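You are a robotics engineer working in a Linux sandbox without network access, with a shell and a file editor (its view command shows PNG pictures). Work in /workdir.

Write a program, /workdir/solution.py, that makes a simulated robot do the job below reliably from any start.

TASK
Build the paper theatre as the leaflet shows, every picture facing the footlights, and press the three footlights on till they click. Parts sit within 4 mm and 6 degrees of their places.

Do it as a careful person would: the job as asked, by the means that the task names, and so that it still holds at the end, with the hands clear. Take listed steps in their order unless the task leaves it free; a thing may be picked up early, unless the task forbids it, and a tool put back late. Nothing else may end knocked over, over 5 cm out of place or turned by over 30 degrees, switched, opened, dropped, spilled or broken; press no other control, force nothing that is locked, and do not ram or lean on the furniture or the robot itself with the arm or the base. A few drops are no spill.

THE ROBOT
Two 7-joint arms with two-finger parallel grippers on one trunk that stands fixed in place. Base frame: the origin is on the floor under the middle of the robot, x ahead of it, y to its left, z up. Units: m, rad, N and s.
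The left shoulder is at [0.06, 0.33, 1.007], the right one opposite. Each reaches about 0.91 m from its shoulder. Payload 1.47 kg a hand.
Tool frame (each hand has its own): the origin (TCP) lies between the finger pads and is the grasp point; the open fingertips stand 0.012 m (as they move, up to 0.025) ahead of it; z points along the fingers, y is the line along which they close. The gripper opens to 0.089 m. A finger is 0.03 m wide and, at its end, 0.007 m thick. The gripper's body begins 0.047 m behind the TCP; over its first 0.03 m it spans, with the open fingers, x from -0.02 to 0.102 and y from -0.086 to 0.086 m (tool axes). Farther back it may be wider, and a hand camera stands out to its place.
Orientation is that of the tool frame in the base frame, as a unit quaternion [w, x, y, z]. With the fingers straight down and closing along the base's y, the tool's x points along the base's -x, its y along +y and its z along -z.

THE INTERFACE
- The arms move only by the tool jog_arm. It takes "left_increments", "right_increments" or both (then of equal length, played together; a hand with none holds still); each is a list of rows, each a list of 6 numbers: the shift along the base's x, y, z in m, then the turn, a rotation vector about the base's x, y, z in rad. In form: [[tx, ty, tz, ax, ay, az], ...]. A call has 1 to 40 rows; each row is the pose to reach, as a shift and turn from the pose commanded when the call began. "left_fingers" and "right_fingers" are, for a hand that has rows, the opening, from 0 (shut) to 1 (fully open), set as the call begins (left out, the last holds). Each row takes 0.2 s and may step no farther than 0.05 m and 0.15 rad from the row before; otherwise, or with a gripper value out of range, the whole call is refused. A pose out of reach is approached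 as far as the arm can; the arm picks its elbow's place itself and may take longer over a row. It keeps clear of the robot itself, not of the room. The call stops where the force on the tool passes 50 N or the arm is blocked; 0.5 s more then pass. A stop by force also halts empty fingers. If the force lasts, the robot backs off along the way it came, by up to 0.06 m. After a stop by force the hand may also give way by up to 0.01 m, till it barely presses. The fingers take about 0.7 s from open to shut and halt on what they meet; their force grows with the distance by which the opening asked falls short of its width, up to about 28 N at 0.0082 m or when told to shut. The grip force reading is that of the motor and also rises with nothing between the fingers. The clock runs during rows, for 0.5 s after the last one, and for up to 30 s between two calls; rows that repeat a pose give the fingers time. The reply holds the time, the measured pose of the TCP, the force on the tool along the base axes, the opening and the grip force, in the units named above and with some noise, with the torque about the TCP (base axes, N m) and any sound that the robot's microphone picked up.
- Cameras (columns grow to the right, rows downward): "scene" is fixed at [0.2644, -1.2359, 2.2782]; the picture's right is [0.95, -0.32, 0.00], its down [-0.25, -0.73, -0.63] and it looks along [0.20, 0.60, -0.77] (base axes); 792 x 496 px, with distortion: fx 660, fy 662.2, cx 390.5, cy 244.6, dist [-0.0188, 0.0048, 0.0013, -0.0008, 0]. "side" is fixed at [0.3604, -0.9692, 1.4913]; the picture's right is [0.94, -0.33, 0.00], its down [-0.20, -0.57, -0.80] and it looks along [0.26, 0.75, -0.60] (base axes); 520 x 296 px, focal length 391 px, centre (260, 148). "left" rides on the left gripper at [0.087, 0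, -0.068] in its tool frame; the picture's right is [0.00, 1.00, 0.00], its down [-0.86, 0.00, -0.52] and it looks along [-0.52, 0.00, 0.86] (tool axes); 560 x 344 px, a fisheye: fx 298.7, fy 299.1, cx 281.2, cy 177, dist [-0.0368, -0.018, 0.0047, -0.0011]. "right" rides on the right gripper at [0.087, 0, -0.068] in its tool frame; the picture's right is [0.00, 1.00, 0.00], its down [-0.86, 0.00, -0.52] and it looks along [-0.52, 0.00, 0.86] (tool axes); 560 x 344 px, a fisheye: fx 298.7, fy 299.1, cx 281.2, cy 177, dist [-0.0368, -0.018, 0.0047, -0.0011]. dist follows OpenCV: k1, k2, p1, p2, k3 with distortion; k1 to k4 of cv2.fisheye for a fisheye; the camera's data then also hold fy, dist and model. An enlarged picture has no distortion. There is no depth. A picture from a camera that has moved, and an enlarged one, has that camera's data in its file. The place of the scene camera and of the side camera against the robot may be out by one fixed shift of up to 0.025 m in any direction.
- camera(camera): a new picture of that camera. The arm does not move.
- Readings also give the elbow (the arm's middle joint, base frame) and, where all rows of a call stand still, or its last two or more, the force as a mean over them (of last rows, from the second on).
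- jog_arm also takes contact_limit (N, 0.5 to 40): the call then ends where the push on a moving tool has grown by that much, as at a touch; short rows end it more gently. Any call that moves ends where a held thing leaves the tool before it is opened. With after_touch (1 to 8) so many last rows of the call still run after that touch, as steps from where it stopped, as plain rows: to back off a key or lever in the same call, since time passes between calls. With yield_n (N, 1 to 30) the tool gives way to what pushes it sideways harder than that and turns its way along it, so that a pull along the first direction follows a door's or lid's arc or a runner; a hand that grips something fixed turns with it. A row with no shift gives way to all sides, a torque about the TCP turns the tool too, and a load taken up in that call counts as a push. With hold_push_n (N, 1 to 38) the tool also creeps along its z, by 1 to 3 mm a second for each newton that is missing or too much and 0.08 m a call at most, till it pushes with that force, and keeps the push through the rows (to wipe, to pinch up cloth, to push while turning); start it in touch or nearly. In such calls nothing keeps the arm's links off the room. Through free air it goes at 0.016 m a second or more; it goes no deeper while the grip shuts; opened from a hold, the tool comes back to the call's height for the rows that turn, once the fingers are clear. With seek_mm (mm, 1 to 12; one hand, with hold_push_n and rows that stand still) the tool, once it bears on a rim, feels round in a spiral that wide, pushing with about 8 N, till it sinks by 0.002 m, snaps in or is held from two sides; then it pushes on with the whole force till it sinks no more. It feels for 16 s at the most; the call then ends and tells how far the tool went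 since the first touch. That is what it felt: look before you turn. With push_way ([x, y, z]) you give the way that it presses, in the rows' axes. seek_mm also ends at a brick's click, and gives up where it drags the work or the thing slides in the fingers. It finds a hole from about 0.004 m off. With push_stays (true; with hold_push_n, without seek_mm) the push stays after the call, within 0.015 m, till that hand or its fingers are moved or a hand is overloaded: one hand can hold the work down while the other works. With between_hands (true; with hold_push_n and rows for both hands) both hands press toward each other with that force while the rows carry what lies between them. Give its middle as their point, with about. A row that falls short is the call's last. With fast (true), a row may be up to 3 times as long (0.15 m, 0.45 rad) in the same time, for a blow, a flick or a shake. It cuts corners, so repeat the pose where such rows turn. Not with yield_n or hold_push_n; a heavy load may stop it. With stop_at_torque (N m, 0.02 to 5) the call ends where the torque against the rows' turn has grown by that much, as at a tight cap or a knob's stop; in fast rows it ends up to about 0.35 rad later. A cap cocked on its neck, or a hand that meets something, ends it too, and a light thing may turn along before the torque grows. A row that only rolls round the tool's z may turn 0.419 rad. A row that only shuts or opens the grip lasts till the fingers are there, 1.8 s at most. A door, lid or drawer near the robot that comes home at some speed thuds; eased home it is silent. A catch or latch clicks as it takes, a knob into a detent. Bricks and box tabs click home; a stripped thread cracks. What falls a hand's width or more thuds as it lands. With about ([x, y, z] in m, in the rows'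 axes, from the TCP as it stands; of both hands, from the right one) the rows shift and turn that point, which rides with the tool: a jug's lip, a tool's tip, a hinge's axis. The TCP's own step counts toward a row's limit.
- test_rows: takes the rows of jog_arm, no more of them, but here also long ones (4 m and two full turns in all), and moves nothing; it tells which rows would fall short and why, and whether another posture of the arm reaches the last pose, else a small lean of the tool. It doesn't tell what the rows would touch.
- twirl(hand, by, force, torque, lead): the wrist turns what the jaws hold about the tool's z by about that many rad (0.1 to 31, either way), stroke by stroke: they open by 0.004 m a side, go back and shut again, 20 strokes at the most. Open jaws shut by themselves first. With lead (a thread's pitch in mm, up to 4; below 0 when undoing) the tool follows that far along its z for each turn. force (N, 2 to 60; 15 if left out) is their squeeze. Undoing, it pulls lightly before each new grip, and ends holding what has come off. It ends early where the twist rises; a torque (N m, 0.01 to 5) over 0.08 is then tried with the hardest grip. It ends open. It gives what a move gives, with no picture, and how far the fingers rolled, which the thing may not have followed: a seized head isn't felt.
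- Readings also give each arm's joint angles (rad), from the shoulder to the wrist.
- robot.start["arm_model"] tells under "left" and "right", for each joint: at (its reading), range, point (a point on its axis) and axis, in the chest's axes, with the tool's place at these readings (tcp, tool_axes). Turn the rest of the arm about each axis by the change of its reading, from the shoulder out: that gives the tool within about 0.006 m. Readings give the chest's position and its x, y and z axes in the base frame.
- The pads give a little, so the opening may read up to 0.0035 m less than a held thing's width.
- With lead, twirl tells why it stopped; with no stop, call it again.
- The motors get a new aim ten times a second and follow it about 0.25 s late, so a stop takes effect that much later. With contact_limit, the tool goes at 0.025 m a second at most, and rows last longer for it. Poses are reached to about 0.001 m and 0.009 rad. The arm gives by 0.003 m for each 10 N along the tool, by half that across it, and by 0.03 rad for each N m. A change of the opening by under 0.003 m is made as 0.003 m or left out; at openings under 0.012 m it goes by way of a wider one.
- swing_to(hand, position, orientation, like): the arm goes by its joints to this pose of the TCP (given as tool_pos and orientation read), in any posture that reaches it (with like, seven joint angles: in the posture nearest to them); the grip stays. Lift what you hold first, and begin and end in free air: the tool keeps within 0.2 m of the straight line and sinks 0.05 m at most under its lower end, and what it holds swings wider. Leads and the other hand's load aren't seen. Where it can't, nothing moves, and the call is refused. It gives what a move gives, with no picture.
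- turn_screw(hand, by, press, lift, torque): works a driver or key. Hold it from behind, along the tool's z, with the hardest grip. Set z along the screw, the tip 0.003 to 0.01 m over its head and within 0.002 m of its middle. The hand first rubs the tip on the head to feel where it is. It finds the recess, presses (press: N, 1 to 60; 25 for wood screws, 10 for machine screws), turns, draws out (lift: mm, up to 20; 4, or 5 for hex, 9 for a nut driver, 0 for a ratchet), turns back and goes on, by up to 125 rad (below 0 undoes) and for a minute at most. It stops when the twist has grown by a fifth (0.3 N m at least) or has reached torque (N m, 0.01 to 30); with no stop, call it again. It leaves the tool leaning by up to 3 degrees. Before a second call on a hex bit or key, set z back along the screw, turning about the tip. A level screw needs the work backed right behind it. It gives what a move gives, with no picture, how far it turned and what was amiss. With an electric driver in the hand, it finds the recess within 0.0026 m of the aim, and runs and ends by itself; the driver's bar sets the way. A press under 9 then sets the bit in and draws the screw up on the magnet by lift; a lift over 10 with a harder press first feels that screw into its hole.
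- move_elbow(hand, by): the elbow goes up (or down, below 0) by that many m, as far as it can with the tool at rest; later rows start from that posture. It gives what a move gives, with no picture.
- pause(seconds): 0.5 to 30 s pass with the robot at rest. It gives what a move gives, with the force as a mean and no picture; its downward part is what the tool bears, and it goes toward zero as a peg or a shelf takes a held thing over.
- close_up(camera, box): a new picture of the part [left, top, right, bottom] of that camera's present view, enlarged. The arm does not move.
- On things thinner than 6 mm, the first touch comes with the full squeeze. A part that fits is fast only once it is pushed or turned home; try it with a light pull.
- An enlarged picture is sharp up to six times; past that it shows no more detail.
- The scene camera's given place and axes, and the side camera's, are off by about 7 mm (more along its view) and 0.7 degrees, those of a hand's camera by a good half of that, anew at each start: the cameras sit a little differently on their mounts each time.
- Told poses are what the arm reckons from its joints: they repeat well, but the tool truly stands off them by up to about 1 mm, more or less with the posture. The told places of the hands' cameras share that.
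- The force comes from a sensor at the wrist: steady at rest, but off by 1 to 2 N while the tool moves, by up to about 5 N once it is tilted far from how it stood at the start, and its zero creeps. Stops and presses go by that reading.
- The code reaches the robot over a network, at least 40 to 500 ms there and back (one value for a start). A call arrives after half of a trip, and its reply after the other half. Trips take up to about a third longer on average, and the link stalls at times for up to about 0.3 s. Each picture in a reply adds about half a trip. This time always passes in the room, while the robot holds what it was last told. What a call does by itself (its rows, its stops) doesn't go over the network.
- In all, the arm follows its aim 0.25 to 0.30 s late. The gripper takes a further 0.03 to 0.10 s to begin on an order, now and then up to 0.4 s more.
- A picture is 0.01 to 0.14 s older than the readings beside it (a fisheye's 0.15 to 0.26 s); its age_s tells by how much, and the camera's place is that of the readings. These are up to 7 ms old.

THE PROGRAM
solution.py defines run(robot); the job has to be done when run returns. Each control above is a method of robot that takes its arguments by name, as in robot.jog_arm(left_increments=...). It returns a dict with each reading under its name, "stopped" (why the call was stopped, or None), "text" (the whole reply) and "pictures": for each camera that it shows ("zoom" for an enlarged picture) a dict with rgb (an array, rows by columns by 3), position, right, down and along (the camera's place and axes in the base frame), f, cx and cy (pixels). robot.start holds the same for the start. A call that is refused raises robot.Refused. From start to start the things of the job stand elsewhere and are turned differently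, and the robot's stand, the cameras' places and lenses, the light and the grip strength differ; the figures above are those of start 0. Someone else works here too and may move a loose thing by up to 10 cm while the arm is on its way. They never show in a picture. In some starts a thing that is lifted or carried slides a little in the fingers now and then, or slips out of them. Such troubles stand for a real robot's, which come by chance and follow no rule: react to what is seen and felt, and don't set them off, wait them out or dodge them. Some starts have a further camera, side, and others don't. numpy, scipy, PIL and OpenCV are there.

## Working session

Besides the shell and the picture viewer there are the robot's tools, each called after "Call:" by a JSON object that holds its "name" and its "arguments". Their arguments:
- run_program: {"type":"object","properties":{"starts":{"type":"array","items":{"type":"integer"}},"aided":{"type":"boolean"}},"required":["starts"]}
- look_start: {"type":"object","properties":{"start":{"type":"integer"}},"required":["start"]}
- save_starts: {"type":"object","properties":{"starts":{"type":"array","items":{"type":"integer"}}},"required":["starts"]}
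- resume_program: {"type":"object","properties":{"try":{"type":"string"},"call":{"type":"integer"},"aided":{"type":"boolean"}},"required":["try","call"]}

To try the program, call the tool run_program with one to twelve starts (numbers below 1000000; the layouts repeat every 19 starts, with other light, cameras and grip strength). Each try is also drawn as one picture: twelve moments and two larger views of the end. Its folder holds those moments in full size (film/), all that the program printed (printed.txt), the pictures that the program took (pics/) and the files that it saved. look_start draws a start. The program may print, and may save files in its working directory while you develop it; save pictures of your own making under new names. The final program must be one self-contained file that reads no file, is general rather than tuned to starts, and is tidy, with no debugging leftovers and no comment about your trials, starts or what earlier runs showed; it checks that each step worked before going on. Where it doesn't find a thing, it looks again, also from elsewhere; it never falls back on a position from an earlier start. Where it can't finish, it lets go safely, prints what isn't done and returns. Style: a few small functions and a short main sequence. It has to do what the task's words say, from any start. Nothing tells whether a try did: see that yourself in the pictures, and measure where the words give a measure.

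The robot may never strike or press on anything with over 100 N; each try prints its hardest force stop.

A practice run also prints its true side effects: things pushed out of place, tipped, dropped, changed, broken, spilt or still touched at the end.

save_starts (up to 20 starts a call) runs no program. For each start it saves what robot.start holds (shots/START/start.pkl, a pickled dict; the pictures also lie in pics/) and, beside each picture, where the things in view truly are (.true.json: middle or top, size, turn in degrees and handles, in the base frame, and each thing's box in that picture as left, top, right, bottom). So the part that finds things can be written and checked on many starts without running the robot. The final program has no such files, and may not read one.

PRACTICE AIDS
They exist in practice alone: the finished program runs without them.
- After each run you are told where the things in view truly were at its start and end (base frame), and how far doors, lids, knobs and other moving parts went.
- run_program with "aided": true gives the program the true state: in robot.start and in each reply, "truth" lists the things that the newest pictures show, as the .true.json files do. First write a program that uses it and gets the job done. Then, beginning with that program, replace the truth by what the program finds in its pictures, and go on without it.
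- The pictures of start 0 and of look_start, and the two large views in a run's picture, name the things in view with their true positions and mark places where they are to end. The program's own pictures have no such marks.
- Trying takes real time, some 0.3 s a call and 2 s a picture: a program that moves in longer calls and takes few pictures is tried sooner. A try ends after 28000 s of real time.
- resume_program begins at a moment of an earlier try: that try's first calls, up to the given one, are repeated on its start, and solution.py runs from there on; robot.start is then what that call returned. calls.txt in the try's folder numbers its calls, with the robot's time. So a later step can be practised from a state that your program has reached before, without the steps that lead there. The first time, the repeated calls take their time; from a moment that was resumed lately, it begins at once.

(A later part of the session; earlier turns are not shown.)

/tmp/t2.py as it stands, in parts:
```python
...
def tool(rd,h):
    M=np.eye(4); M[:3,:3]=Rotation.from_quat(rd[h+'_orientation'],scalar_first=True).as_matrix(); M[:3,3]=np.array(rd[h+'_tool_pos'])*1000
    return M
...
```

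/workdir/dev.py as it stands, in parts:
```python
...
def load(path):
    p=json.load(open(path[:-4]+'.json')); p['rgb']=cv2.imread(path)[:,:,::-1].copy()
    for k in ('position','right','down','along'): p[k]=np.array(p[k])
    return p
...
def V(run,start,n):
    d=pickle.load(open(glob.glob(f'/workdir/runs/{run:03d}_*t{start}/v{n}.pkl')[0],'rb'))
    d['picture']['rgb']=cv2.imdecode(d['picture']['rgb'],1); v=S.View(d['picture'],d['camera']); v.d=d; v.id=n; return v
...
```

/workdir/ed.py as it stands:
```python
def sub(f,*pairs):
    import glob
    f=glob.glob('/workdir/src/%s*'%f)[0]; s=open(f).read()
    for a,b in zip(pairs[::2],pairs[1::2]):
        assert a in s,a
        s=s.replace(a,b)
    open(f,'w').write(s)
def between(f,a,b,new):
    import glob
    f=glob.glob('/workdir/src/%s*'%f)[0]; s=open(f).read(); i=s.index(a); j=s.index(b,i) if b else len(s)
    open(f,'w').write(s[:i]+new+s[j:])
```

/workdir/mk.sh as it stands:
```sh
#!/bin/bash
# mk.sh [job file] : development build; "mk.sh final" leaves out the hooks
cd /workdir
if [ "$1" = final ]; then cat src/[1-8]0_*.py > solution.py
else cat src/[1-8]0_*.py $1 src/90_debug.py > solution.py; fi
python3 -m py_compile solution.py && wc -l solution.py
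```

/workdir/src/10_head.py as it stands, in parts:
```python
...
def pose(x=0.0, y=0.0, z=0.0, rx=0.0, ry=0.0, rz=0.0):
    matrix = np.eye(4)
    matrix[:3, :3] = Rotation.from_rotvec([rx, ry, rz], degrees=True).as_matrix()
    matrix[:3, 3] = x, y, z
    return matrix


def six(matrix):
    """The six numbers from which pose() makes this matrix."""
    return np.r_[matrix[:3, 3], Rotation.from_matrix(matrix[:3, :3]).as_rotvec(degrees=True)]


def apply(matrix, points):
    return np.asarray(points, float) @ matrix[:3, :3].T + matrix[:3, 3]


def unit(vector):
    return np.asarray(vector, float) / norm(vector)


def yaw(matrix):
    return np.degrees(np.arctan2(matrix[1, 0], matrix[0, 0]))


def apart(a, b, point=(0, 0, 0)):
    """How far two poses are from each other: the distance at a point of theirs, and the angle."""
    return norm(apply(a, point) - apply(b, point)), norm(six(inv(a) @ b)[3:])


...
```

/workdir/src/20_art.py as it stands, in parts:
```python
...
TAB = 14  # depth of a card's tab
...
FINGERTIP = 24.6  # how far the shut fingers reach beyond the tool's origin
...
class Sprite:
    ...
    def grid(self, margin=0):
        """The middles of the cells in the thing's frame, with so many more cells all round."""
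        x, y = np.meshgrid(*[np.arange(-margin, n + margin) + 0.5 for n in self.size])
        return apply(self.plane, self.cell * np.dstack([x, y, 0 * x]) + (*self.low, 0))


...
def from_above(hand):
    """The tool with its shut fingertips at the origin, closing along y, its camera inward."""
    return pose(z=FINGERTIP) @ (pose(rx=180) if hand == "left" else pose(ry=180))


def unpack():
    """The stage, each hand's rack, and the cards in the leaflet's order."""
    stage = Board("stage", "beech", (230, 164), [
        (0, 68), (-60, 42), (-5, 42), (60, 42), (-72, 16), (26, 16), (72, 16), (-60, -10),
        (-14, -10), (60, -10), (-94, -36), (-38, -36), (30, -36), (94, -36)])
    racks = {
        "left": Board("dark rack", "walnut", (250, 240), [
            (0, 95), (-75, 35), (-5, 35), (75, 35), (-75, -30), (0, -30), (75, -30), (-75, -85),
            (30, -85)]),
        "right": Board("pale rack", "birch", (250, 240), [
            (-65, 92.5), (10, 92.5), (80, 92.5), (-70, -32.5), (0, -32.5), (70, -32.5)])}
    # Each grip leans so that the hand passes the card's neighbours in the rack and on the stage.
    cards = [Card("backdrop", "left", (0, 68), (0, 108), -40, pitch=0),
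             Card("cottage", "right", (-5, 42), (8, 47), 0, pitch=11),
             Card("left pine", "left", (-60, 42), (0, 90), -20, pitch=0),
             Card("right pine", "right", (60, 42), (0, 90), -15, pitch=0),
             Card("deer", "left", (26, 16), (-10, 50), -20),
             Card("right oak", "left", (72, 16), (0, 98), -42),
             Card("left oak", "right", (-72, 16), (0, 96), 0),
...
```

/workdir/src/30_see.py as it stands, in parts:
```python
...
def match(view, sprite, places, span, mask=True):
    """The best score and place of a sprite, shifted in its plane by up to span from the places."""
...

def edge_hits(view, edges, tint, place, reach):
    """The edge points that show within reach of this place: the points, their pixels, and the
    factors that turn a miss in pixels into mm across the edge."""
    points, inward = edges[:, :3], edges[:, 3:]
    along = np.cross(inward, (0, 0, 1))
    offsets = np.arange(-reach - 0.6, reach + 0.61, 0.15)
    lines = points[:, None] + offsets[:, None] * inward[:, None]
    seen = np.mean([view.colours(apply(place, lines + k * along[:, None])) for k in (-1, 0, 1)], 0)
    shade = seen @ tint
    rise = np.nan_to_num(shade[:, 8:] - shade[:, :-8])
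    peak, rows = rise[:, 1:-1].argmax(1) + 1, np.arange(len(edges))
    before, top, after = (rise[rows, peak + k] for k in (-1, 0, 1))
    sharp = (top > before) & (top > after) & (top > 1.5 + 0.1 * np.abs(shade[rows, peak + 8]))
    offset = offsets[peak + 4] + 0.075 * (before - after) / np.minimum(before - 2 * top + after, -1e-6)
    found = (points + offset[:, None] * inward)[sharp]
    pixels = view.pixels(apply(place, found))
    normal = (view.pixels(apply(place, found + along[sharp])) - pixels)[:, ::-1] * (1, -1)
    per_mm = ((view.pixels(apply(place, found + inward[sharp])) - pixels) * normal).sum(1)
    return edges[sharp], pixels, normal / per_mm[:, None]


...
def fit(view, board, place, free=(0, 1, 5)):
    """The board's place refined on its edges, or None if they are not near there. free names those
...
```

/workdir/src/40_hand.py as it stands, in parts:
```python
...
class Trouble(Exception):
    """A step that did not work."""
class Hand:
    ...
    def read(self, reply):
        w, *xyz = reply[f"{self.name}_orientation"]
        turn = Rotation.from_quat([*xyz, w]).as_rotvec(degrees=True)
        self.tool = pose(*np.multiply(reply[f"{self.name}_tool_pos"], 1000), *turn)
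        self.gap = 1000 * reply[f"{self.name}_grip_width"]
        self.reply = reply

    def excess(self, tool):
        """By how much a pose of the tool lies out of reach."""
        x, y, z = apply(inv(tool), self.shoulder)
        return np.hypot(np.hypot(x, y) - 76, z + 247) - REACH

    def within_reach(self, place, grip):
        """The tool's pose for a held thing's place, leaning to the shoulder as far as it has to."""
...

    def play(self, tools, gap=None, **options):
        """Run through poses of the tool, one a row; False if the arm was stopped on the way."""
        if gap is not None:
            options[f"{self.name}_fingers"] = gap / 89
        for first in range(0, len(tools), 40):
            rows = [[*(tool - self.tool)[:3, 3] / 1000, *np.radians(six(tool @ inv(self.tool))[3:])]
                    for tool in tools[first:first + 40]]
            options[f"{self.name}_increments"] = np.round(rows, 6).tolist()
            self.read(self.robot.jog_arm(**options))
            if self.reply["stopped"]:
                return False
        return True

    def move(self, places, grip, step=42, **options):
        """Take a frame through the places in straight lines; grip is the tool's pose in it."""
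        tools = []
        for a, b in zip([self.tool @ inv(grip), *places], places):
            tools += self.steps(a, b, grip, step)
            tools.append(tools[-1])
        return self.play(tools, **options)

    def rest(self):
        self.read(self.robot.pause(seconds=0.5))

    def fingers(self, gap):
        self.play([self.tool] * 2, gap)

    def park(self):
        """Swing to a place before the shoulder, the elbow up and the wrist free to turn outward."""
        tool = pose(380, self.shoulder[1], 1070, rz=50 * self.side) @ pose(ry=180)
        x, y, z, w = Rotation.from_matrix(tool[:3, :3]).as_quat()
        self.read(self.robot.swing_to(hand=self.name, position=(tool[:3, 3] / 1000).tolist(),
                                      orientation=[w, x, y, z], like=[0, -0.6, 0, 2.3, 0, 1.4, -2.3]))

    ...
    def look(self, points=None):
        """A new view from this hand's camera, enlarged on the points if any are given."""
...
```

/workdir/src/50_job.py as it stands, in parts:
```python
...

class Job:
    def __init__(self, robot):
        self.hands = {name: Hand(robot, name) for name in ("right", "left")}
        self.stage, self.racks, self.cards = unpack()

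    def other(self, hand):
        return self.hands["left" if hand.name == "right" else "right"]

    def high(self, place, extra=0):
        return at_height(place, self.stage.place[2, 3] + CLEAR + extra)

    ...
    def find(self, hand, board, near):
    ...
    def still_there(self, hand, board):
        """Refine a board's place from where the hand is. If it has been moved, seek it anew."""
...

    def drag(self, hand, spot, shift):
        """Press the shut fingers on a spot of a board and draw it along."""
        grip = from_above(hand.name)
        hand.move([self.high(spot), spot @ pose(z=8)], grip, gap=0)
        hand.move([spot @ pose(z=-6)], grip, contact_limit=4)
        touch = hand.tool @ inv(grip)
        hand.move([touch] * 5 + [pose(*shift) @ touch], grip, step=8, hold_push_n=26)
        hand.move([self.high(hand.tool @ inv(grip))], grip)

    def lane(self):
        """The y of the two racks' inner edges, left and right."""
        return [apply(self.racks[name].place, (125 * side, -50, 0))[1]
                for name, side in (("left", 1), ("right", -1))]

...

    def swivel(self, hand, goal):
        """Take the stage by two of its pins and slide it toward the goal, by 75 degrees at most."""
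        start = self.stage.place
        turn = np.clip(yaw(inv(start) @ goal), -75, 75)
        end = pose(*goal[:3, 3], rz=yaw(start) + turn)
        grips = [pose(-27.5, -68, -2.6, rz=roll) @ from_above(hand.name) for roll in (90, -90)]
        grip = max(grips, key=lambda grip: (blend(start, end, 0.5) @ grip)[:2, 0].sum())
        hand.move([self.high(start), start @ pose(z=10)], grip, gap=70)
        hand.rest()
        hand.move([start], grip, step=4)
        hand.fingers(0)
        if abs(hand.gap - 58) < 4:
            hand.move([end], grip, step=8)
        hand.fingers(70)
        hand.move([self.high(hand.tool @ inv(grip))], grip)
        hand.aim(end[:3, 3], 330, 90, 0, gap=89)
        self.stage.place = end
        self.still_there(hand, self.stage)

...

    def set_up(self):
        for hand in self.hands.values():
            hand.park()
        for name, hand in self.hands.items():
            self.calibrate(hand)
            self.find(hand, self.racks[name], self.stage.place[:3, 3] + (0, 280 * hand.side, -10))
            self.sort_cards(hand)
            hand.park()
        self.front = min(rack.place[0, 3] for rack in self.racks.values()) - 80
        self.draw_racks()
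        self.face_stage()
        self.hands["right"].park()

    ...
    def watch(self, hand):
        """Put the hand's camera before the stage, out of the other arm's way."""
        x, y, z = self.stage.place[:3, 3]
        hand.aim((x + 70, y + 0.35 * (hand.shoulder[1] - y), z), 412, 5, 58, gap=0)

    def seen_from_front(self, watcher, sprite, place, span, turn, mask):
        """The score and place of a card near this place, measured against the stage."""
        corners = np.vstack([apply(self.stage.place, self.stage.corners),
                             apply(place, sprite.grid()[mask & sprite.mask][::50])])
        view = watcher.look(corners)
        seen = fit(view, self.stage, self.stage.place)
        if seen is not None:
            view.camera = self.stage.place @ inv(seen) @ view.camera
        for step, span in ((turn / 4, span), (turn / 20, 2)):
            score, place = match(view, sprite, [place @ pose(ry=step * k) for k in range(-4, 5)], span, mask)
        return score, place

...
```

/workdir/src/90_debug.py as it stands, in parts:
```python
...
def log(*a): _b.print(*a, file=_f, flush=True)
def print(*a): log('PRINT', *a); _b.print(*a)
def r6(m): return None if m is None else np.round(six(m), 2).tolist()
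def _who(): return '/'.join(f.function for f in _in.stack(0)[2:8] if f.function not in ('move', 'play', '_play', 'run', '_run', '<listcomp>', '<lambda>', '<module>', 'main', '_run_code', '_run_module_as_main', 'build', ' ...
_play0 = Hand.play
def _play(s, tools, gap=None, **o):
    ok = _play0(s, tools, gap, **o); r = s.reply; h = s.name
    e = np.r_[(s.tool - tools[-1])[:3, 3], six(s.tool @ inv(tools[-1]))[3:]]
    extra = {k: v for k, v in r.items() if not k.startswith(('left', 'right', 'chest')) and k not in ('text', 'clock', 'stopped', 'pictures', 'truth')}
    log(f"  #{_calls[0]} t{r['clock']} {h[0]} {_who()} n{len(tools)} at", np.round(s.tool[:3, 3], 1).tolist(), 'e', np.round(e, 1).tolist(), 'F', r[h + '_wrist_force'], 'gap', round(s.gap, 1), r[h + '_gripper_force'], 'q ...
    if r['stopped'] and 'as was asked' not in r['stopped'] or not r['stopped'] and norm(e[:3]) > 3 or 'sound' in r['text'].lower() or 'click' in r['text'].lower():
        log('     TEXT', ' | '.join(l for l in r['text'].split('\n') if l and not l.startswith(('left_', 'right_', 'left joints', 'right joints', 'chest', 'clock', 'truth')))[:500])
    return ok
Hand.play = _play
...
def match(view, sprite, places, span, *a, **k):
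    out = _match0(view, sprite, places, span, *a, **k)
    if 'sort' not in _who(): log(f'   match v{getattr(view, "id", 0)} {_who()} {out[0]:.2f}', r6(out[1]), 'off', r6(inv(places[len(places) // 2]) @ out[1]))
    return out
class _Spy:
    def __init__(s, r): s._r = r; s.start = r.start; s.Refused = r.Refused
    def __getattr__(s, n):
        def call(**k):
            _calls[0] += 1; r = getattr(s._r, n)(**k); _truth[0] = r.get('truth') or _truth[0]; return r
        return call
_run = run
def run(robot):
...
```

```bash
cd /workdir && sed -n '/===== backdrop/,/===== right pine/p' runs/012_start11/log.txt | sed -e "s/ q \[[^]]*\]//" -e "s/{.*}//" | cut -c1-210 | head -90
```

```text
===== backdrop
  #55 t116.3 l pick n17 at [729.7, 242.2, 948.2] e [-0.2, -0.3, -0.5, 0.1, 0.4, -0.3] F [-0.1, -0.3, 0.7] gap 59.8 0.0  
  #56 view 18 l still_there/pick (560, 560)
   fit v18 dark rack from [634.05, 233.15, 759.9, -0.0, -0.0, -93.9] moved [0.38, 0.99, 0.0, 0.0, 0.0, 0.13]
  #57 t117.7 l fingers/pick n2 at [729.9, 242.2, 949.1] e [0.2, 0.0, 0.9, -0.0, -0.2, -0.0] F [-0.2, -0.1, 0.9] gap 20.1 0.1  
  #58 t118.7 l pick n2 at [728.6, 242.2, 918.1] e [0.1, -0.2, -0.6, -0.2, -0.0, 0.0] F [-0.3, -0.1, 0.9] gap 20.1 0.1  
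  #59 t120.8 l pick n2 at [729.3, 242.1, 886.5] e [0.3, -0.3, -0.2, 0.3, 0.1, 0.0] F [-0.3, 0.0, 0.8] gap 20.1 0.0  
  #60 t122.2 l fingers/pick n2 at [729.0, 242.1, 886.6] e [-0.3, 0.0, 0.1, 0.0, 0.2, -0.1] F [-1.1, 0.1, 1.4] gap 3.1 24.2  
  #61 t123.8 l pick n5 at [729.1, 242.4, 905.0] e [0.4, 0.3, 0.4, -0.0, -0.3, 0.1] F [-0.1, 0.0, 0.3] gap 2.7 24.7  
  #62 t125.5 l pick n5 at [723.2, 242.9, 1070.7] e [-0.6, 0.1, 0.2, -0.2, 0.1, 0.2] F [0.1, -0.2, 0.0] gap 2.7 24.5  
  #63 t128.0 l put n9 at [618.0, -20.4, 1070.2] e [0.1, -0.3, -0.5, 0.1, 0.1, -0.5] F [-0.2, -0.1, 0.3] gap 2.7 24.6  
  #64 t130.4 r aim/watch/put n9 at [386.1, -118.3, 967.3] e [0.0, 0.4, 0.4, -0.1, 0.2, -0.1] F [0.4, -0.2, 0.0] gap 0.0 22.7  
  #65 t132.1 l put n5 at [618.5, -19.6, 924.6] e [0.6, 0.5, -0.1, 0.2, 0.1, 0.1] F [-0.2, -0.1, 0.4] gap 2.7 24.7  
  #67 view 19 l still_there/put (560, 560)
   fit v19 stage from [556.24, -37.2, 769.9, 0.0, 0.0, -88.8] moved [1.21, 0.79, 0.0, 0.0, 0.0, -0.18]
  #68 view 20 r seen_from_front/put (560, 560)
   fit v20 stage from [557.06, -38.39, 769.9, 0.0, 0.0, -88.98] moved [-2.03, -0.09, 0.0, 0.0, 0.0, 0.37]
   match v20 seen_from_front/put 0.77 [618.74, -33.89, 797.54, 0.02, 0.07, -88.72] off [-1.5, 0.0, -0.5, -0.0, 0.0, -0.0]
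   match v20 seen_from_front/put 0.77 [618.74, -33.89, 797.04, -0.45, -0.4, -88.72] off [0.01, -0.0, -0.5, -0.0, -0.6, -0.0]
HELD backdrop 0.77 [-1.49, -0.0, -1.0, -0.0, -0.6, -0.0]
  #69 t137.7 l put n14 at [624.8, -20.3, 908.3] e [0.0, 1.1, 13.1, -0.5, 0.0, 0.3] F [-0.5, 0.1, 0.5] gap 2.7 24.9 stopped in row 1 
IN backdrop [-0.06, 0.04, 11.68, -0.04, -0.46, 0.26]
  #70 t138.7 l put n2 at [618.3, -22.5, 925.4] e [-0.5, -1.0, 0.7, 0.2, -0.1, -0.1] F [-0.3, -0.3, 0.4] gap 2.7 25.1  
  #72 view 21 l still_there/put (560, 560)
   fit v21 stage from [557.06, -38.39, 769.9, 0.0, 0.0, -88.98] moved [-0.17, -0.27, 0.0, 0.0, 0.0, 0.01]
  #73 view 22 r seen_from_front/put (560, 560)
   fit v22 stage from [556.78, -38.23, 769.9, 0.0, 0.0, -88.98] moved [-1.83, 0.23, 0.0, 0.0, 0.0, 0.35]
   match v22 seen_from_front/put 0.75 [618.91, -33.59, 797.41, 0.26, 0.1, -89.1] off [-4.0, -0.0, -1.0, 0.0, 0.0, -0.0]
   match v22 seen_from_front/put 0.75 [618.92, -34.09, 797.41, -0.2, -0.37, -89.1] off [0.5, 0.0, 0.01, 0.0, -0.6, 0.0]
HELD backdrop 0.75 [-3.5, 0.0, -0.99, -0.0, -0.6, 0.0]
  #74 t144.1 l put n14 at [625.3, -20.9, 907.6] e [0.8, 0.3, 12.4, 0.3, 0.1, -0.2] F [-1.1, 1.1, -0.6] gap 2.7 25.1 stopped in row 1 
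IN backdrop [-0.98, 0.49, 10.77, -0.12, 0.31, -0.21]
  #75 t145.1 l put n2 at [617.3, -21.7, 925.2] e [-1.2, -0.4, 0.5, -0.3, -0.1, 0.4] F [-0.2, -0.1, 0.2] gap 2.7 25.3  
  #77 view 23 l still_there/put (560, 560)
   fit v23 stage from [556.78, -38.23, 769.9, 0.0, 0.0, -88.98] moved [0.21, -0.15, 0.0, 0.0, 0.0, -0.01]
  #78 view 24 r seen_from_front/put (560, 560)
   fit v24 stage from [556.63, -38.44, 769.9, 0.0, 0.0, -88.98] moved [-2.1, 0.33, 0.0, 0.0, 0.0, 0.35]
   match v24 seen_from_front/put 0.75 [617.89, -33.73, 797.51, -0.15, -0.29, -88.59] off [-4.5, -0.0, -1.0, -0.0, 0.0, -0.0]
   match v24 seen_from_front/put 0.75 [617.9, -34.23, 797.52, -0.61, -0.76, -88.59] off [0.5, 0.0, 0.01, 0.0, -0.6, -0.0]
HELD backdrop 0.75 [-4.0, 0.0, -0.99, 0.0, -0.6, -0.0]
  #79 t150.6 l put n14 at [624.9, -20.7, 908.7] e [0.6, 0.7, 13.5, -0.2, -0.0, -0.1] F [-0.6, 0.2, 0.4] gap 2.7 24.6 stopped in row 1 
IN backdrop [-0.27, 0.59, 12.01, 0.03, -0.2, -0.14]
  #80 t151.6 l fingers/put n2 at [625.1, -21.8, 908.5] e [0.2, -1.1, -0.2, -0.1, 0.1, -0.0] F [-0.2, -0.2, 0.8] gap 8.2 0.0  
  #81 t153.2 l put n5 at [624.5, -21.2, 938.4] e [-0.6, 0.5, -0.1, 0.1, -0.1, 0.0] F [-0.2, -0.2, 0.8] gap 8.2 0.1  
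  #82 t154.2 l put n2 at [618.7, -21.9, 949.0] e [-0.4, -0.0, 0.3, 0.1, -0.1, 0.0] F [-0.2, -0.2, 0.9] gap 8.2 0.0  
  #83 view 25 r seen_from_front/put (560, 560)
   fit v25 stage from [556.63, -38.44, 769.9, 0.0, 0.0, -88.98] moved [-2.17, 0.26, 0.0, 0.0, 0.0, 0.39]
   match v25 seen_from_front/put 0.73 [624.61, -36.74, 769.9, 0.0, 0.0, -88.98] off [-0.5, -0.0, 0.0, 0.0, 0.0, -0.0]
   match v25 seen_from_front/put 0.73 [624.61, -36.24, 769.9, 0.31, 0.32, -88.98] off [-0.5, 0.0, 0.0, 0.0, 0.4, -0.0]
SEATED backdrop 0.73 [-1.0, 0.0, 0.0, 0.0, 0.4, -0.0]
===== cottage
  #84 t159.6 r pick n17 at [603.1, -250.1, 954.8] e [0.1, -0.0, 0.3, 0.1, 0.1, 0.1] F [-0.1, 0.0, 0.1] gap 59.8 0.1  
  #85 view 26 r still_there/pick (560, 560)
   fit v26 pale rack from [633.41, -313.11, 761.15, -0.0, -0.0, -91.92] moved [0.16, 0.72, 0.0, 0.0, 0.0, 0.18]
  #86 t161.2 r fingers/pick n2 at [603.1, -250.1, 954.8] e [0.0, 0.0, 0.0, -0.0, 0.0, -0.0] F [0.0, 0.0, 0.1] gap 13.6 0.1  
  #87 t162.8 r pick n5 at [601.9, -250.5, 859.3] e [-0.1, -0.2, -0.4, 0.0, 0.2, -0.0] F [0.1, -0.1, 0.2] gap 13.6 0.1  
  #88 t164.7 r pick n2 at [602.2, -249.6, 832.9] e [-0.2, 0.7, 0.2, 0.1, -0.3, -0.0] F [0.1, 0.0, 0.1] gap 13.6 0.1  
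  #89 t165.9 r fingers/pick n2 at [602.5, -249.6, 833.2] e [0.3, 0.0, 0.3, -0.0, -0.2, -0.2] F [1.5, -0.1, 0.2] gap 3.1 25.1  
  #90 t167.5 r pick n5 at [601.8, -249.7, 851.0] e [-0.4, -0.1, -0.2, 0.0, 0.2, 0.2] F [0.1, -0.2, -0.1] gap 3.1 25.2  
  #91 t169.1 r pick n5 at [603.1, -250.5, 1015.7] e [0.7, -0.2, 0.2, -0.1, -0.1, -0.0] F [0.2, -0.1, -0.2] gap 2.7 25.5  
  #92 t171.5 r put n9 at [581.7, -56.7, 1013.7] e [8.3, -15.6, -0.5, 1.4, 0.4, -2.7] F [6.0, -19.9, 0.9] gap 2.7 25.2  
     TEXT 
  #93 t172.8 l aim/watch/put n17 at [620.4, 7.9, 966.5] e [233.9, -61.6, -0.4, -49.5, 46.5, 67.5] F [0.9, 0.7, 1.0] gap 0.0 0.1 stopped in row 4 
     TEXT stops so far: 1, the hardest at 59 N | stopped in row 4 (left hand): the force on the tool passed its limit at 59 N (the readings are from after the stop) (hand on the other arm); the commanded pose i
  #94 t174.4 r put n5 at [560.9, -37.8, 875.4] e [-12.5, 3.3, 8.9, 1.7, -3.9, 1.6] F [0.0, 0.1, -0.2] gap 2.7 24.8  
     TEXT stops so far: 1, the hardest at 59 N
  #96 view 27 r still_there/put (560, 560)
   fit v27 stage from [556.63, -38.44, 769.9, 0.0, 0.0, -88.98] moved [-1.77, -0.44, 0.0, 0.0, 0.0, 0.27]
  #97 view 28 l seen_from_front/put (560, 560)
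   fit v28 stage from [556.16, -36.68, 769.9, 0.0, 0.0, -88.72] moved [0.27, 3.62, 0.0, 0.0, 0.0, -0.14]
   match v28 seen_from_front/put 0.03 [575.92, -13.25, 816.16, 3.92, -19.68, -88.31] off [-14.23, 0.0, 9.24, -0.0, -12.0, -0.0]
   match v28 seen_from_front/put 0.06 [575.37, -14.78, 818.47, 2.07, -21.58, -88.49] off [1.91, 0.0, 2.08, -0.0, -2.4, 0.0]
HELD cottage 0.06 [-12.79, 0.0, 11.68, -0.0, -14.4, -0.0]
  #98 t179.4 r put n12 at [583.1, -38.5, 850.8] e [1.0, 0.6, -0.1, -0.0, 0.0, -0.3] F [0.0, -0.1, -0.1] gap 2.7 25.1  
IN cottage [-0.49, 0.97, 10.65, -0.05, -0.07, -0.3]
  #99 t180.3 r fingers/put n2 at [583.2, -38.6, 850.9] e [0.1, -0.1, 0.1, 0.0, -0.0, -0.0] F [0.3, -0.1, 0.1] gap 8.2 0.3  
  #100 t182.8 r put n9 at [594.3, -39.3, 854.0] e [-0.6, -0.5, -0.7, 0.1, 0.2, 0.0] F [-0.8, -0.9, -1.1] gap 8.2 0.0  
  #101 t183.8 r put n2 at [587.3, -39.7, 884.4] e [0.2, -0.7, 0.8, 0.2, -0.1, -0.1] F [-0.2, -2.2, -0.3] gap 8.2 0.1  
  #102 t185.4 r put n5 at [580.5, -38.6, 908.6] e [-0.3, 1.3, 0.1, -0.2, 0.1, -0.0] F [0.0, 0.2, 0.0] gap 8.2 0.1  
  #103 t186.6 r put n3 at [580.7, -39.8, 950.8] e [-0.8, 0.0, -1.2, -0.1, -0.2, 0.6] F [-2.0, -0.1, -2.4] gap 8.2 0.1  
  #104 view 29 l seen_from_front/put (560, 560)
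   fit v29 stage from [556.16, -36.68, 769.9, 0.0, 0.0, -88.72] moved None
   match v29 seen_from_front/put 0.17 [597.72, -16.51, 759.82, -6.19, -6.33, -88.56] off [-14.24, 0.0, -10.08, -0.0, -8.0, -0.0]
   match v29 seen_from_front/put 0.18 [597.72, -16.59, 759.33, -7.43, -7.6, -88.49] off [0.01, 0.0, -0.5, 0.0, -1.6, -0.0]
SEATED cottage 0.18 [-14.15, 0.0, -10.57, -0.0, -9.6, -0.0]
===== left pine
  #105 t189.6 l pick n9 at [675.5, 314.7, 952.5] e [0.1, 1.1, -0.5, 1.5, -1.7, -0.5] F [0.0, 0.2, 0.4] gap 60.5 0.1  
  #106 view 30 l still_there/pick (560, 560)
   fit v30 dark rack from [635.01, 232.7, 759.9, -0.0, -0.0, -93.77] moved [-1.18, -0.04, 0.0, 0.0, 0.0, -0.25]
  #107 t191.2 l fingers/pick n2 at [675.6, 314.2, 952.5] e [0.1, -0.5, 0.0, 0.0, 0.1, -0.2] F [-0.2, -0.1, 0.4] gap 20.4 0.2  
```

```bash
cd /workdir && cat > e.py <<'E'
from dev import *
for n in (18,19,20,21,22,23,24,25,31,32,33,34,35,36,37):
    v=V(12,11,n); t=v.d['truth']
    if n==20: print([x for x in t if 'backdrop' in x['name'] or 'stage' in x['name']])
    print(n,v.d['hand'],[(x['name'][:9],x.get('centre'),x.get('yaw')) for x in t if any(k in x['name'] for k in (('backdrop','stage') if n<26 else ('pine','stage')))])
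E
python3 e.py; sed -n '/===== left pine/,/===== right pine/p' runs/012_start11/log.txt | grep "HELD\|^IN\|SEATED"; sed -n 60,72p runs/012_start11/calls.txt | cut -c1-200
```

```text
18 left [('theatre s', [0.557, -0.038, 0.758], -89.0), ('night sky', [0.726, 0.226, 0.814], -94.0)]
19 left [('theatre s', [0.557, -0.038, 0.758], -89.0), ('night sky', [0.619, -0.036, 0.853], -89.0)]
[{'name': 'theatre stage', 'centre': [0.557, -0.038, 0.758], 'size': [0.23, 0.164, 0.036], 'yaw': -89.0, 'tilt': 0, 'foot_top_z': [0.74, 0.776]}, {'name': 'night sky backdrop', 'centre': [0.619, -0.036, 0.853], 'size': [0.176, 0.003, 0.138], 'yaw': -89.0, 'tilt': 0, 'foot_top_z': [0.784, 0.921]}]
20 right [('theatre s', [0.557, -0.038, 0.758], -89.0), ('night sky', [0.619, -0.036, 0.853], -89.0)]
21 left [('theatre s', [0.557, -0.038, 0.758], -89.0), ('night sky', [0.619, -0.039, 0.853], -89.0)]
22 right [('theatre s', [0.557, -0.038, 0.758], -89.0), ('night sky', [0.619, -0.039, 0.853], -89.0)]
23 left [('theatre s', [0.557, -0.038, 0.758], -89.0), ('night sky', [0.618, -0.039, 0.853], -89.0)]
24 right [('theatre s', [0.557, -0.038, 0.758], -89.0), ('night sky', [0.618, -0.039, 0.853], -89.0)]
25 right [('theatre s', [0.557, -0.038, 0.758], -89.0), ('night sky', [0.625, -0.037, 0.825], -89.0)]
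31 left [('theatre s', [0.557, -0.038, 0.758], -89.0), ('pine cut-', [0.591, 0.022, 0.845], -89.0), ('pine cut-', [0.725, -0.399, 0.81], -92.0)]
32 right [('theatre s', [0.557, -0.038, 0.758], -89.0), ('pine cut-', [0.591, 0.022, 0.845], -89.0), ('pine cut-', [0.725, -0.399, 0.81], -92.0)]
33 left [('theatre s', [0.557, -0.038, 0.758], -89.0), ('pine cut-', [0.592, 0.02, 0.845], -89.0), ('pine cut-', [0.725, -0.399, 0.81], -92.0)]
34 right [('theatre s', [0.557, -0.038, 0.758], -89.0), ('pine cut-', [0.592, 0.02, 0.845], -89.0), ('pine cut-', [0.725, -0.399, 0.81], -92.0)]
35 left [('theatre s', [0.557, -0.038, 0.758], -89.0), ('pine cut-', [0.592, 0.02, 0.845], -89.0), ('pine cut-', [0.725, -0.399, 0.81], -92.0)]
36 right [('theatre s', [0.557, -0.038, 0.758], -89.0), ('pine cut-', [0.592, 0.02, 0.845], -89.0), ('pine cut-', [0.725, -0.399, 0.81], -92.0)]
37 right [('theatre s', [0.557, -0.038, 0.758], -89.0), ('pine cut-', [0.598, 0.023, 0.821], -90.0), ('pine cut-', [0.725, -0.399, 0.81], -92.0)]
HELD left pine 0.89 [1.5, 0.0, -4.0, -0.0, -0.0, 0.0]
IN left pine [-1.19, 0.15, 14.96, -0.21, 0.13, 0.14]
HELD left pine 0.89 [1.5, 0.0, -4.0, 0.0, 0.0, -0.0]
IN left pine [-1.01, 0.04, 14.76, -0.13, 0.13, -0.3]
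HELD left pine 0.89 [1.0, 0.0, -4.0, -0.0, -0.0, -0.0]
IN left pine [-0.69, 0.15, 14.86, -0.13, 0.13, -0.32]
SEATED left pine 0.85 [-0.5, 0.0, -0.5, 0.0, 0.0, -0.0]
60 122.2 s jog_arm
61 123.8 s jog_arm
62 125.5 s jog_arm
63 128.0 s jog_arm
64 130.4 s jog_arm
65 132.1 s jog_arm
66 133.2 s pause
67 133.3 s close_up
68 133.5 s close_up
69 137.7 s jog_arm
70 138.7 s jog_arm
71 139.8 s pause
72 139.8 s close_up
```

```bash
cd /workdir && cat > e.py <<'E'
from ed import *
sub('20','''            (30, -85)]),''','''            (30, -85)], full=True),''','''(0, -32.5), (70, -32.5)])}''','''(0, -32.5), (70, -32.5)],
            full=True)}''')
sub('90',''', (r['stopped'] or '')[:16], extra or '')''',''', (r['stopped'] or '')[:18])''',
''', 'q', np.round(r[h + '_joint angles'], 1).tolist()''',''', 'q7', round(r[h + '_joint angles'][6], 1)''',
'''    extra = {k: v for k, v in r.items() if not k.startswith(('left', 'right', 'chest')) and k not in ('text', 'clock', 'stopped', 'pictures', 'truth')}
''','')
between('90',"    if r['stopped'] and","    return ok",'''    text = ' | '.join(l for l in r['text'].split('\\n') if l and 'as was asked' not in l and not l.startswith(('left_', 'right_', 'left joints', 'right joints', 'chest', 'clock', 'truth', 'stops so far')))
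    if text: log('     TEXT', text[:400])
''')
between('90',"class _Spy","    def __getattr__",'''class _Spy:
    def __init__(s, r):
        s._r = r; s.start = r.start; s.Refused = r.Refused
        if 'FROM' in globals():
            s.start = {**_pk.load(open(f'/workdir/shots/{FROM}/start.pkl', 'rb')), **{k: v for k, v in r.start.items() if k != 'pictures'}}
''')
E
python3 e.py; cat > /tmp/x1.py <<'E'
FROM=11
def run(robot):
    job=Job(robot); h=job.hands['left']; card=job.cards[0]; g=card.grip
    slot=pose(556.8,-38.3,770,rz=-89)@pose(*card.slot)
    def tr():
        t=robot.camera(camera='right')['truth']; return [(x['centre'],x['yaw'],x['tilt'],x['foot_top_z']) for x in t if 'backdrop' in x['name'] or 'stage' in x['name']]
    for du,dv,o in [(0,0,dict(contact_limit=15)),(-1,0,dict(contact_limit=7)),(-1,0,dict(contact_limit=15)),(-1,1,dict(contact_limit=15)),(-1,-1,dict(contact_limit=15)),(1,0,dict(contact_limit=15)),(-3,0,dict(contact_limit=15)),(-1,2,dict(hold_push_n=8,seek_mm=4,push_way=[0,0,-1])),(2,0,dict(hold_push_n=8,seek_mm=4,push_way=[0,0,-1]))]:
        log('==',du,dv,o)
        h.move([slot@pose(du,dv,28),slot@pose(du,dv,16)],g); h.rest(); log('   pre',r6(inv(slot)@h.tool@inv(g)),tr())
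        if 'seek_mm' in o: h.play([h.tool]*3,**o)
        else: h.move([slot@pose(du,dv,2)],g,step=4,**o)
        log('   IN',r6(inv(slot)@h.tool@inv(g)),h.reply['left_torque'],tr())
        h.move([h.tool@inv(g)@pose(z=18)],g,step=6)
E
./mk.sh /tmp/x1.py
```

```text
758 solution.py
```

Call:
{"name": "resume_program", "arguments": {"try": "012_start11", "call": 66, "aided": true}}

```text
start 11: the program ran to its end; ended at 196 s after 54 calls; force stops 0; side effects: theatre sky is still touched; picture: runs/013_start11/film.png
truly, at the start (base frame, m): theatre stage middle [0.619, -0.046, 0.758], turned -94.0 degrees; night sky backdrop middle [0.726, 0.226, 0.814], turned -94.0 degrees; pine cut-out middle [0.673, 0.305, 0.81], turned -94.0 degrees; pine cut-out middle [0.725, -0.399, 0.81], turned -92.0 degrees; cottage cut-out middle [0.606, -0.244, 0.782], turned -92.0 degrees; left oak cut-out middle [0.729, -0.331, 0.809], turned -92.0 degrees; right oak cut-out middle [0.661, 0.158, 0.809], turned -94.0 degrees; deer cut-out middle [0.603, 0.235, 0.785], turned -94.0 degrees; fern cut-out middle [0.608, 0.309, 0.77], turned -94.0 degrees; fern cut-out middle [0.6, -0.384, 0.77], turned -92.0 degrees; fox cut-out middle [0.598, 0.16, 0.774], turned -94.0 degrees; toadstool cut-out middle [0.603, -0.314, 0.769], turned -92.0 degrees; hare cut-out middle [0.554, 0.313, 0.773], turned -94.0 degrees; left curtain pillar middle [0.666, 0.228, 0.819], turned -94.0 degrees; right curtain pillar middle [0.733, -0.246, 0.819], turned -92.0 degrees; star crest middle [0.546, 0.209, 0.768], turned -94.0 degrees
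truly, at the end (base frame, m): theatre stage middle [0.556, -0.038, 0.758], turned -89.0 degrees; night sky backdrop middle [0.625, -0.036, 0.843], turned -89.0 degrees; pine cut-out middle [0.673, 0.305, 0.81], turned -94.0 degrees; pine cut-out middle [0.725, -0.399, 0.81], turned -92.0 degrees; cottage cut-out middle [0.606, -0.244, 0.782], turned -92.0 degrees; left oak cut-out middle [0.729, -0.331, 0.809], turned -92.0 degrees; right oak cut-out middle [0.661, 0.158, 0.809], turned -94.0 degrees; deer cut-out middle [0.603, 0.235, 0.785], turned -94.0 degrees; fern cut-out middle [0.608, 0.309, 0.77], turned -94.0 degrees; fern cut-out middle [0.6, -0.384, 0.77], turned -92.0 degrees; fox cut-out middle [0.598, 0.16, 0.774], turned -94.0 degrees; toadstool cut-out middle [0.603, -0.314, 0.769], turned -92.0 degrees; hare cut-out middle [0.554, 0.313, 0.773], turned -94.0 degrees; left curtain pillar middle [0.666, 0.228, 0.819], turned -94.0 degrees; right curtain pillar middle [0.733, -0.246, 0.819], turned -92.0 degrees; star crest middle [0.546, 0.209, 0.768], turned -94.0 degrees
```

```bash
cd /workdir && python3 - <<'E'
L=open('runs/013_start11/log.txt').read().split('\n')
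import re
for i,l in enumerate(L):
    if l.startswith('=='): print(l[:60])
    if l.startswith('   pre'): print(re.sub(r'\[\(\[0.55.*?\]\), ','',l)[:110]); print('    ',L[i+1].split(' e ')[1][:100]); 
    if 'TEXT' in l: print(l[:250])
    if l.startswith('   IN'): print(re.sub(r'\[\(\[0.55.*?\]\), ','',l)[:140])
E
```

```text
== 0 0 {'contact_limit': 15}
   pre [0.55, 0.93, 15.51, 0.27, -0.2, 0.14] ([0.626, -0.039, 0.84], -89.0, 1, [0.771, 0.91])]
     [-0.8, 0.2, -0.6, -0.1, -0.0, 0.1] F [0.5, 0.1, 0.3] gap 3.1 25.2 q7 -1.7 
   IN [0.06, -0.69, 1.39, 0.05, -0.13, 0.05] [0.17, -0.12, -0.02] ([0.624, -0.038, 0.826], -89.0, 0, [0.757, 0.895])]
== -1 0 {'contact_limit': 7}
   pre [-0.73, -0.83, 15.19, -0.14, 0.24, -0.36] ([0.624, -0.037, 0.84], -89.0, 1, [0.77, 0.909])]
     [-0.1, 0.2, -0.2, -0.2, -0.1, 0.1] F [-0.7, -0.7, 0.3] gap 2.7 24.5 q7 -1.7 
   IN [-0.76, 0.2, 1.81, 0.12, -0.2, 0.08] [0.13, 0.07, 0.0] ([0.625, -0.037, 0.826], -89.0, 0, [0.758, 0.895])]
== -1 0 {'contact_limit': 15}
   pre [-1.9, -0.68, 16.07, -0.23, 0.31, 0.12] ([0.624, -0.036, 0.841], -89.0, 1, [0.771, 0.91])]
     [0.1, -0.2, -0.2, -0.1, 0.2, 0.1] F [0.1, -0.4, 0.4] gap 2.7 25.1 q7 -1.7 
   IN [-0.53, -0.21, 1.79, -0.16, -0.12, 0.15] [0.12, 0.0, -0.02] ([0.625, -0.037, 0.826], -89.0, 0, [0.757, 0.895])]
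== -1 1 {'contact_limit': 15}
   pre [-0.64, 0.85, 15.81, -0.07, -0.2, -0.34] ([0.625, -0.037, 0.84], -89.0, 0, [0.771, 0.909])]
     [-0.3, -0.3, -0.4, -0.1, 0.2, 0.2] F [-0.3, -0.2, 0.4] gap 2.7 25.0 q7 -1.7 
   IN [-0.48, 0.34, 1.58, -0.19, -0.1, 0.22] [0.11, 0.03, -0.01] ([0.625, -0.037, 0.826], -89.0, 0, [0.757, 0.895])]
== -1 -1 {'contact_limit': 15}
   pre [-0.47, -0.52, 15.66, 0.3, -0.02, 0.06] ([0.624, -0.037, 0.84], -89.0, 0, [0.771, 0.909])]
     [0.1, -0.3, 0.6, 0.1, 0.0, -0.1] F [0.9, -1.6, 1.0] gap 3.1 25.0 q7 -1.7 
   IN [-1.01, -0.91, 2.52, 0.0, 0.13, -0.05] [-0.09, -0.12, -0.01] ([0.624, -0.037, 0.827], -89.0, 0, [0.758, 0.896])]
== 1 0 {'contact_limit': 15}
   pre [1.47, -0.24, 15.79, 0.1, -0.13, -0.1] ([0.625, -0.039, 0.84], -89.0, 0, [0.771, 0.909])]
     [2.0, 1.1, 9.8, -0.5, -0.2, 0.2] F [-2.5, 3.0, 12.6] gap 3.1 25.2 q7 -1.7 
   IN [0.95, 2.41, 11.89, 0.17, -0.46, 0.18] [0.04, 0.33, 0.13] ([0.626, -0.038, 0.836], -89.0, 1, [0.767, 0.906])]
== -3 0 {'contact_limit': 15}
   pre [-4.09, -0.36, 16.37, -0.18, 0.31, -0.03] ([0.625, -0.034, 0.841], -89.0, 1, [0.771, 0.911])]
     [-0.5, -0.6, 0.1, -0.6, 0.0, 0.0] F [0.2, -2.0, 0.8] gap 2.7 24.3 q7 -1.7 
   IN [-1.17, -0.54, 2.22, -0.03, -0.56, 0.02] [-0.17, -0.05, 0.03] ([0.624, -0.036, 0.827], -89.0, 0, [0.757, 0.896])]
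== -1 2 {'hold_push_n': 8, 'seek_mm': 4, 'push_way': [0, 0, 
   pre [-0.82, 2.39, 15.96, 0.3, -0.02, 0.06] ([0.627, -0.037, 0.841], -89.0, 0, [0.772, 0.909])]
     [-3.2, 0.0, -15.5, -0.3, -0.3, 0.0] F [-0.2, 0.0, 1.4] gap 2.7 25.1 q7 -1.7 stopped in row 3 (
     TEXT the left tool went since the first touch: [-0.0037, 0.0, -0.0137] | stopped in row 3 (left hand): it sank and bears again, or is held from two sides; the commanded pose is now the measured one
   IN [-0.3, -0.24, 0.54, 0.56, -0.28, 0.07] [0.07, 0.0, 0.03] ([0.624, -0.037, 0.825], -89.0, 0, [0.756, 0.894])]
== 2 0 {'hold_push_n': 8, 'seek_mm': 4, 'push_way': [0, 0, -
   pre [1.94, -0.51, 16.01, -0.03, 0.16, 0.02] ([0.624, -0.04, 0.841], -89.0, 0, [0.771, 0.91])]
     [0.4, 3.2, -15.7, -0.4, 0.2, -0.1] F [0.1, 0.6, 1.2] gap 2.7 25.2 q7 -1.7 stopped in row 3 (
     TEXT the left tool went since the first touch: [-0.0008, 0.0019, -0.0121] | stopped in row 3 (left hand): it sank and bears again, or is held from two sides; the commanded pose is now the measured one
   IN [-0.29, -0.59, 0.43, -0.26, -0.28, -0.06] [0.13, 0.01, 0.02] ([0.625, -0.037, 0.825], -89.0, 0, [0.756, 0.894])]
```

```bash
cd /workdir && grep -B1 -A1 "TEXT" runs/013_start11/log.txt | grep "#" | cut -c1-30; grep -B3 "TEXT" runs/013_start11/log.txt | grep "#" | cut -c1-30; cat > e.py <<'E'
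from ed import *
between('40',"    def play(","    def move(",'''    def rows(self, tools):
        rows = [[*(tool - self.tool)[:3, 3] / 1000, *np.radians(six(tool @ inv(self.tool))[3:])]
                for tool in tools]
        return {f"{self.name}_increments": np.round(rows, 6).tolist()}

    def play(self, tools, gap=None, **options):
        """Run through poses of the tool, one a row; False if the arm was stopped on the way."""
        if gap is not None:
            options[f"{self.name}_fingers"] = gap / 89
        for first in range(0, len(tools), 40):
            self.read(self.robot.jog_arm(**self.rows(tools[first:first + 40]), **options))
            if self.reply["stopped"]:
                return False
        return True

''')
sub('40','''    def park(self):''','''    def holds(self, width):
        return -2 < self.gap - width < 1.5

    def seek(self, way, force=8):
        """Feel for the hole that the held part belongs in, and push it home."""
        self.play([self.tool] * 3, hold_push_n=force, seek_mm=5, push_way=list(way))

    def park(self):''')
between('50',"    def drag(","    def lane(",'''    def drag(self, hand, spot, shift):
        """Press the shut fingers on a spot of a board and draw it along."""
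        grip = from_above(hand.name)
        hand.move([self.high(spot), spot @ pose(z=8)], grip, gap=0)
        hand.move([spot @ pose(z=-6)], grip, contact_limit=4)
        touch = hand.tool @ inv(grip)
        end = pose(*shift + ARM_GIVE * unit(shift)) @ touch
        hand.move([touch] * 5 + [end], grip, step=8, hold_push_n=26)
        hand.move([self.high(hand.tool @ inv(grip), 20)], grip)

''')
sub('50','''

class Job:''','''
ARM_GIVE = 11  # by how much a hand lags when it drags a board


class Job:''','stands\n\nARM','stands\nARM')
between('50',"    def swivel(","    def set_up(",'''    def swivel(self, turn):
        """Turn the stage about its middle, as far as one stroke goes: the two hands push on
        opposite sides, near opposite corners."""
        start, sense = self.stage.place, np.sign(turn)
        width, depth = self.stage.size / 2
        faces = [pose(rz=90 * k) @ pose(*spot, -15) for k, spot in
                 enumerate([(width, 55 * sense), (depth, 85 * sense)] * 2)]
        offsets = [(start @ face - start)[:2, 3] for face in faces]
        rooms = [(SWEEP + sense * np.degrees(np.arctan2(x, y))) % 360 for x, y in offsets]
        room, k = max((room, k) for k, room in enumerate(rooms) if room < 2 * SWEEP + 5)
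        angles = np.linspace(-14, min(abs(turn), room), 36) * sense
        paths = {}
        for name, face in (("left", faces[k]), ("right", faces[k - 2])):
            sides = [start @ pose(rz=angle) @ face for angle in angles]
            paths[self.hands[name]] = [pose(*apply(side, (np.abs(side[:2, 0]) @ (15, 7.5), 0, 0)))
                                       for side in sides]
        grip, rows = from_above("left"), {}
        for hand, path in paths.items():
            hand.move([self.high(path[0]), path[0] @ pose(z=25)], grip, gap=0)
            hand.move([path[0]], grip, contact_limit=5)
            rows |= hand.rows([hand.within_reach(place, grip) for place in path + path[-2:-5:-1]])
        if not any(hand.reply["stopped"] for hand in paths):
            reply = self.robot.jog_arm(**rows)
            log('SWIVEL', angles[-1], reply['text'].replace('\\n', ' | ')[:900])
            for hand in paths:
                hand.read(reply)
        for hand in paths:
            hand.move([self.high(hand.tool, 25)], pose())
            hand.park()

    def face_stage(self):
        """Bring the stage between the racks' front halves, its footlight side to the robot."""
        hand, stage = self.hands["right"], self.stage
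        goal = pose(self.front, np.mean(self.lane()), stage.place[2, 3], rz=-90)
        for _ in range(9):
            distance, angle = apart(stage.place, goal)
            if distance > 12:
                shift = (goal - stage.place)[:3, 3]
                self.drag(hand, pose(*stage.place[:3, 3] + 40 * unit(shift), rz=-90), shift)
            elif angle > 3:
                self.swivel(yaw(inv(stage.place) @ goal))
            else:
                return
            self.find(hand, stage, goal[:3, 3])
            log('STAGE', r6(stage.place), 'goal', r6(goal)[:2])
        raise Trouble("the stage could not be turned to face the robot")

''')
sub('50',"ARM_GIVE = 11","SWEEP = 55  # how far the line between the hands may swing from left-right as they turn the stage\nARM_GIVE = 11",
'''        self.hands = {name''','''        self.robot = robot
        self.hands = {name''')
between('50',"    def seen_from_front(",None,'''    def front_view(self, watcher, top):
        """The watcher's view of the stage up to that height, set right by the stage's edges; None
        if the stage is not where it was."""
        stage = self.stage
        view = watcher.look(apply(stage.place, [*stage.corners, (0, -36, top)]))
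        seen = fit(view, stage, stage.place)
        if seen is None or max(apart(seen, stage.place, corner)[0] for corner in stage.corners) > 6:
            return None
        view.camera = stage.place @ inv(seen) @ view.camera
        return view

    def pick(self, card):
        hand, rack = self.hands[card.hand], self.racks[card.hand]
        tip = apply(card.grip, (0, 0, FINGERTIP))[2]
        for _ in range(3):
            hand.move([self.high(rack.place @ pose(*card.source), -tip)], card.grip, gap=60)
            self.watch(self.other(hand))
            if self.still_there(hand, rack):
                break
        source = rack.place @ pose(*card.source, -7, rx=0.8) @ pose(z=7)
        hand.fingers(20 if card.height > 100 else 14)
        hand.move([source @ pose(z=card.height - tip + 16)], card.grip)
        hand.move([source], card.grip, contact_limit=6)
        hand.fingers(0)
        grip = inv(source) @ hand.tool
        log('GRIP', card.name, r6(grip @ inv(card.grip)), round(hand.excess(source @ card.grip)))
        hand.move([source @ pose(z=TAB + 4)], grip, step=6)
        hand.move([self.high(source, TAB)], card.grip)
        if not hand.holds(3):
            raise Trouble('lost at pick')

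    def put(self, card):
        hand = self.hands[card.hand]
        watcher = self.other(hand)
        slot = self.stage.place @ pose(*card.slot, -2, rx=card.pitch) @ pose(z=2)
        stop = 11 if card.pitch > 5 else 0
        hover = pose(0, -6, TAB + 14)
        grip = card.grip
        hand.move([self.high(slot @ hover, TAB)], grip)
        for _ in range(3):
            hand.move([slot @ hover], grip)
            hand.rest()
            if not hand.holds(3):
                raise Trouble('lost on the way')
            view = self.front_view(watcher, card.height + 40)
            if view is None:
                raise Trouble('stage moved')
            local = apply(inv(grip), card.sprite.grid())
            mask = (np.abs(local[..., 0]) > 22) | (local[..., 2] > FINGERTIP + 6)
            score, seen = locate(view, card.sprite, hand.tool @ inv(grip), 12, 12, mask)
            log('HELD', card.name, round(score, 2), r6(card.grip @ inv(hand.tool) @ seen))
            if score > 0.55:
                grip = inv(seen) @ hand.tool
            hand.move([slot @ pose(z=TAB + 3)], grip, step=10)
            hand.seek(-slot[:3, 2])
            log('IN', card.name, r6(inv(slot) @ hand.tool @ inv(grip)))
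            if (inv(slot) @ hand.tool @ inv(grip))[2, 3] < max(stop + 2, 8):
                break
        hand.fingers(9)
        place = hand.tool @ inv(grip)
        if stop:
            tip = self.stage.place @ pose(*card.slot) @ pose(8, 3, 61, rx=15)
            hand.move([tip], from_above(hand.name), step=3)
            hand.move([tip @ pose(z=30)], from_above(hand.name))
            place = hand.tool @ inv(grip)
        tip = apply(grip, (0, 0, FINGERTIP))[2]
        hand.move([place @ pose(z=card.height - tip + 14)], grip, step=12)
        hand.move([self.high(place @ pose(y=-6), -tip)], grip)
        upright = self.stage.place @ pose(*card.slot)
        view = self.front_view(watcher, card.height + 20)
        if view is None:
            raise Trouble('stage moved')
        score, seen = locate(view, card.sprite, upright, 16, 8, card.sprite.grid()[..., 2] > 2)
        log('SEATED', card.name, round(score, 2), r6(inv(upright) @ seen))
        del self.stage.holes[card.slot]

    def install(self, card):
        self.pick(card)
        self.put(card)


def build(job):
    while len(job.cards) > 1:
        job.install(job.cards[0])
        del job.cards[0]
    for hand in job.hands.values():
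        hand.park()


def run(robot):
    job = Job(robot)
    job.set_up()
    build(job)
''')
sub('30','''def edge_hits(''','''def locate(view, sprite, place, span, roll, mask=True):
    """The score and place of an upright sprite within a shift of span and that roll of the place."""
    for step, span in ((roll / 4, span), (roll / 20, 2)):
        score, place = match(view, sprite, [place @ pose(ry=step * k) for k in range(-4, 5)], span, mask)
    return score, place


def edge_hits(''')
between('90',"_run = run",None,'''import copy as _cp
def _state(o): return {k: v for k, v in o.__dict__.items() if k in ('place', 'holes', 'source', 'mount', 'front')}
_install0 = Job.install
def _install(s, part):
    log('=====', part.name, _calls[0])
    _pk.dump(dict(job=_state(s), stage=_state(s.stage), racks={k: _state(v) for k, v in s.racks.items()}, hands={k: _state(v) for k, v in s.hands.items()}, parts={p.name: _state(p) for p in s.cards}, first=part.name), open(f'ck{_calls[0]}.pkl', 'wb'))
    return _install0(s, part)
Job.install = _install
def restore(robot, path):
    job = Job(robot); d = _pk.load(open('/workdir/runs/' + path + '.pkl', 'rb')); _calls[0] = int(path.split('ck')[-1])
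    job.__dict__.update(d['job']); job.stage.__dict__.update(d['stage'])
    for k in job.hands: job.hands[k].__dict__.update(d['hands'][k]); job.racks[k].__dict__.update(d['racks'][k])
    while job.cards[0].name != d['first']: del job.cards[0]
    for p in job.cards: p.__dict__.update(d['parts'].get(p.name, {}))
    return job
_run = run
def run(robot):
    t = _t.time()
    try: _run(_Spy(robot))
    except Exception: log(_tb.format_exc()); print(_tb.format_exc().split('\\n')[-2])
    log('real', round(_t.time() - t), 'cpu', round(_t.process_time()))
''')
sub('90',"if 'sort' not in _who():","if 'sort' not in _who() and 'locate' not in _who():", "'build', 'attempt'","'build', 'attempt', 'install', '_install', 'set_up'")
E
python3 e.py && ./mk.sh
```

```text
  #46 t186.0 l  n3 at [623.0, 
  #52 t193.8 l  n3 at [624.5, 
  #43 t176.2 l  n4 at [626.3, 
  #46 t186.0 l  n3 at [623.0, 
  #49 t189.1 l  n4 at [624.1, 
  #52 t193.8 l  n3 at [624.5, 
809 solution.py
```

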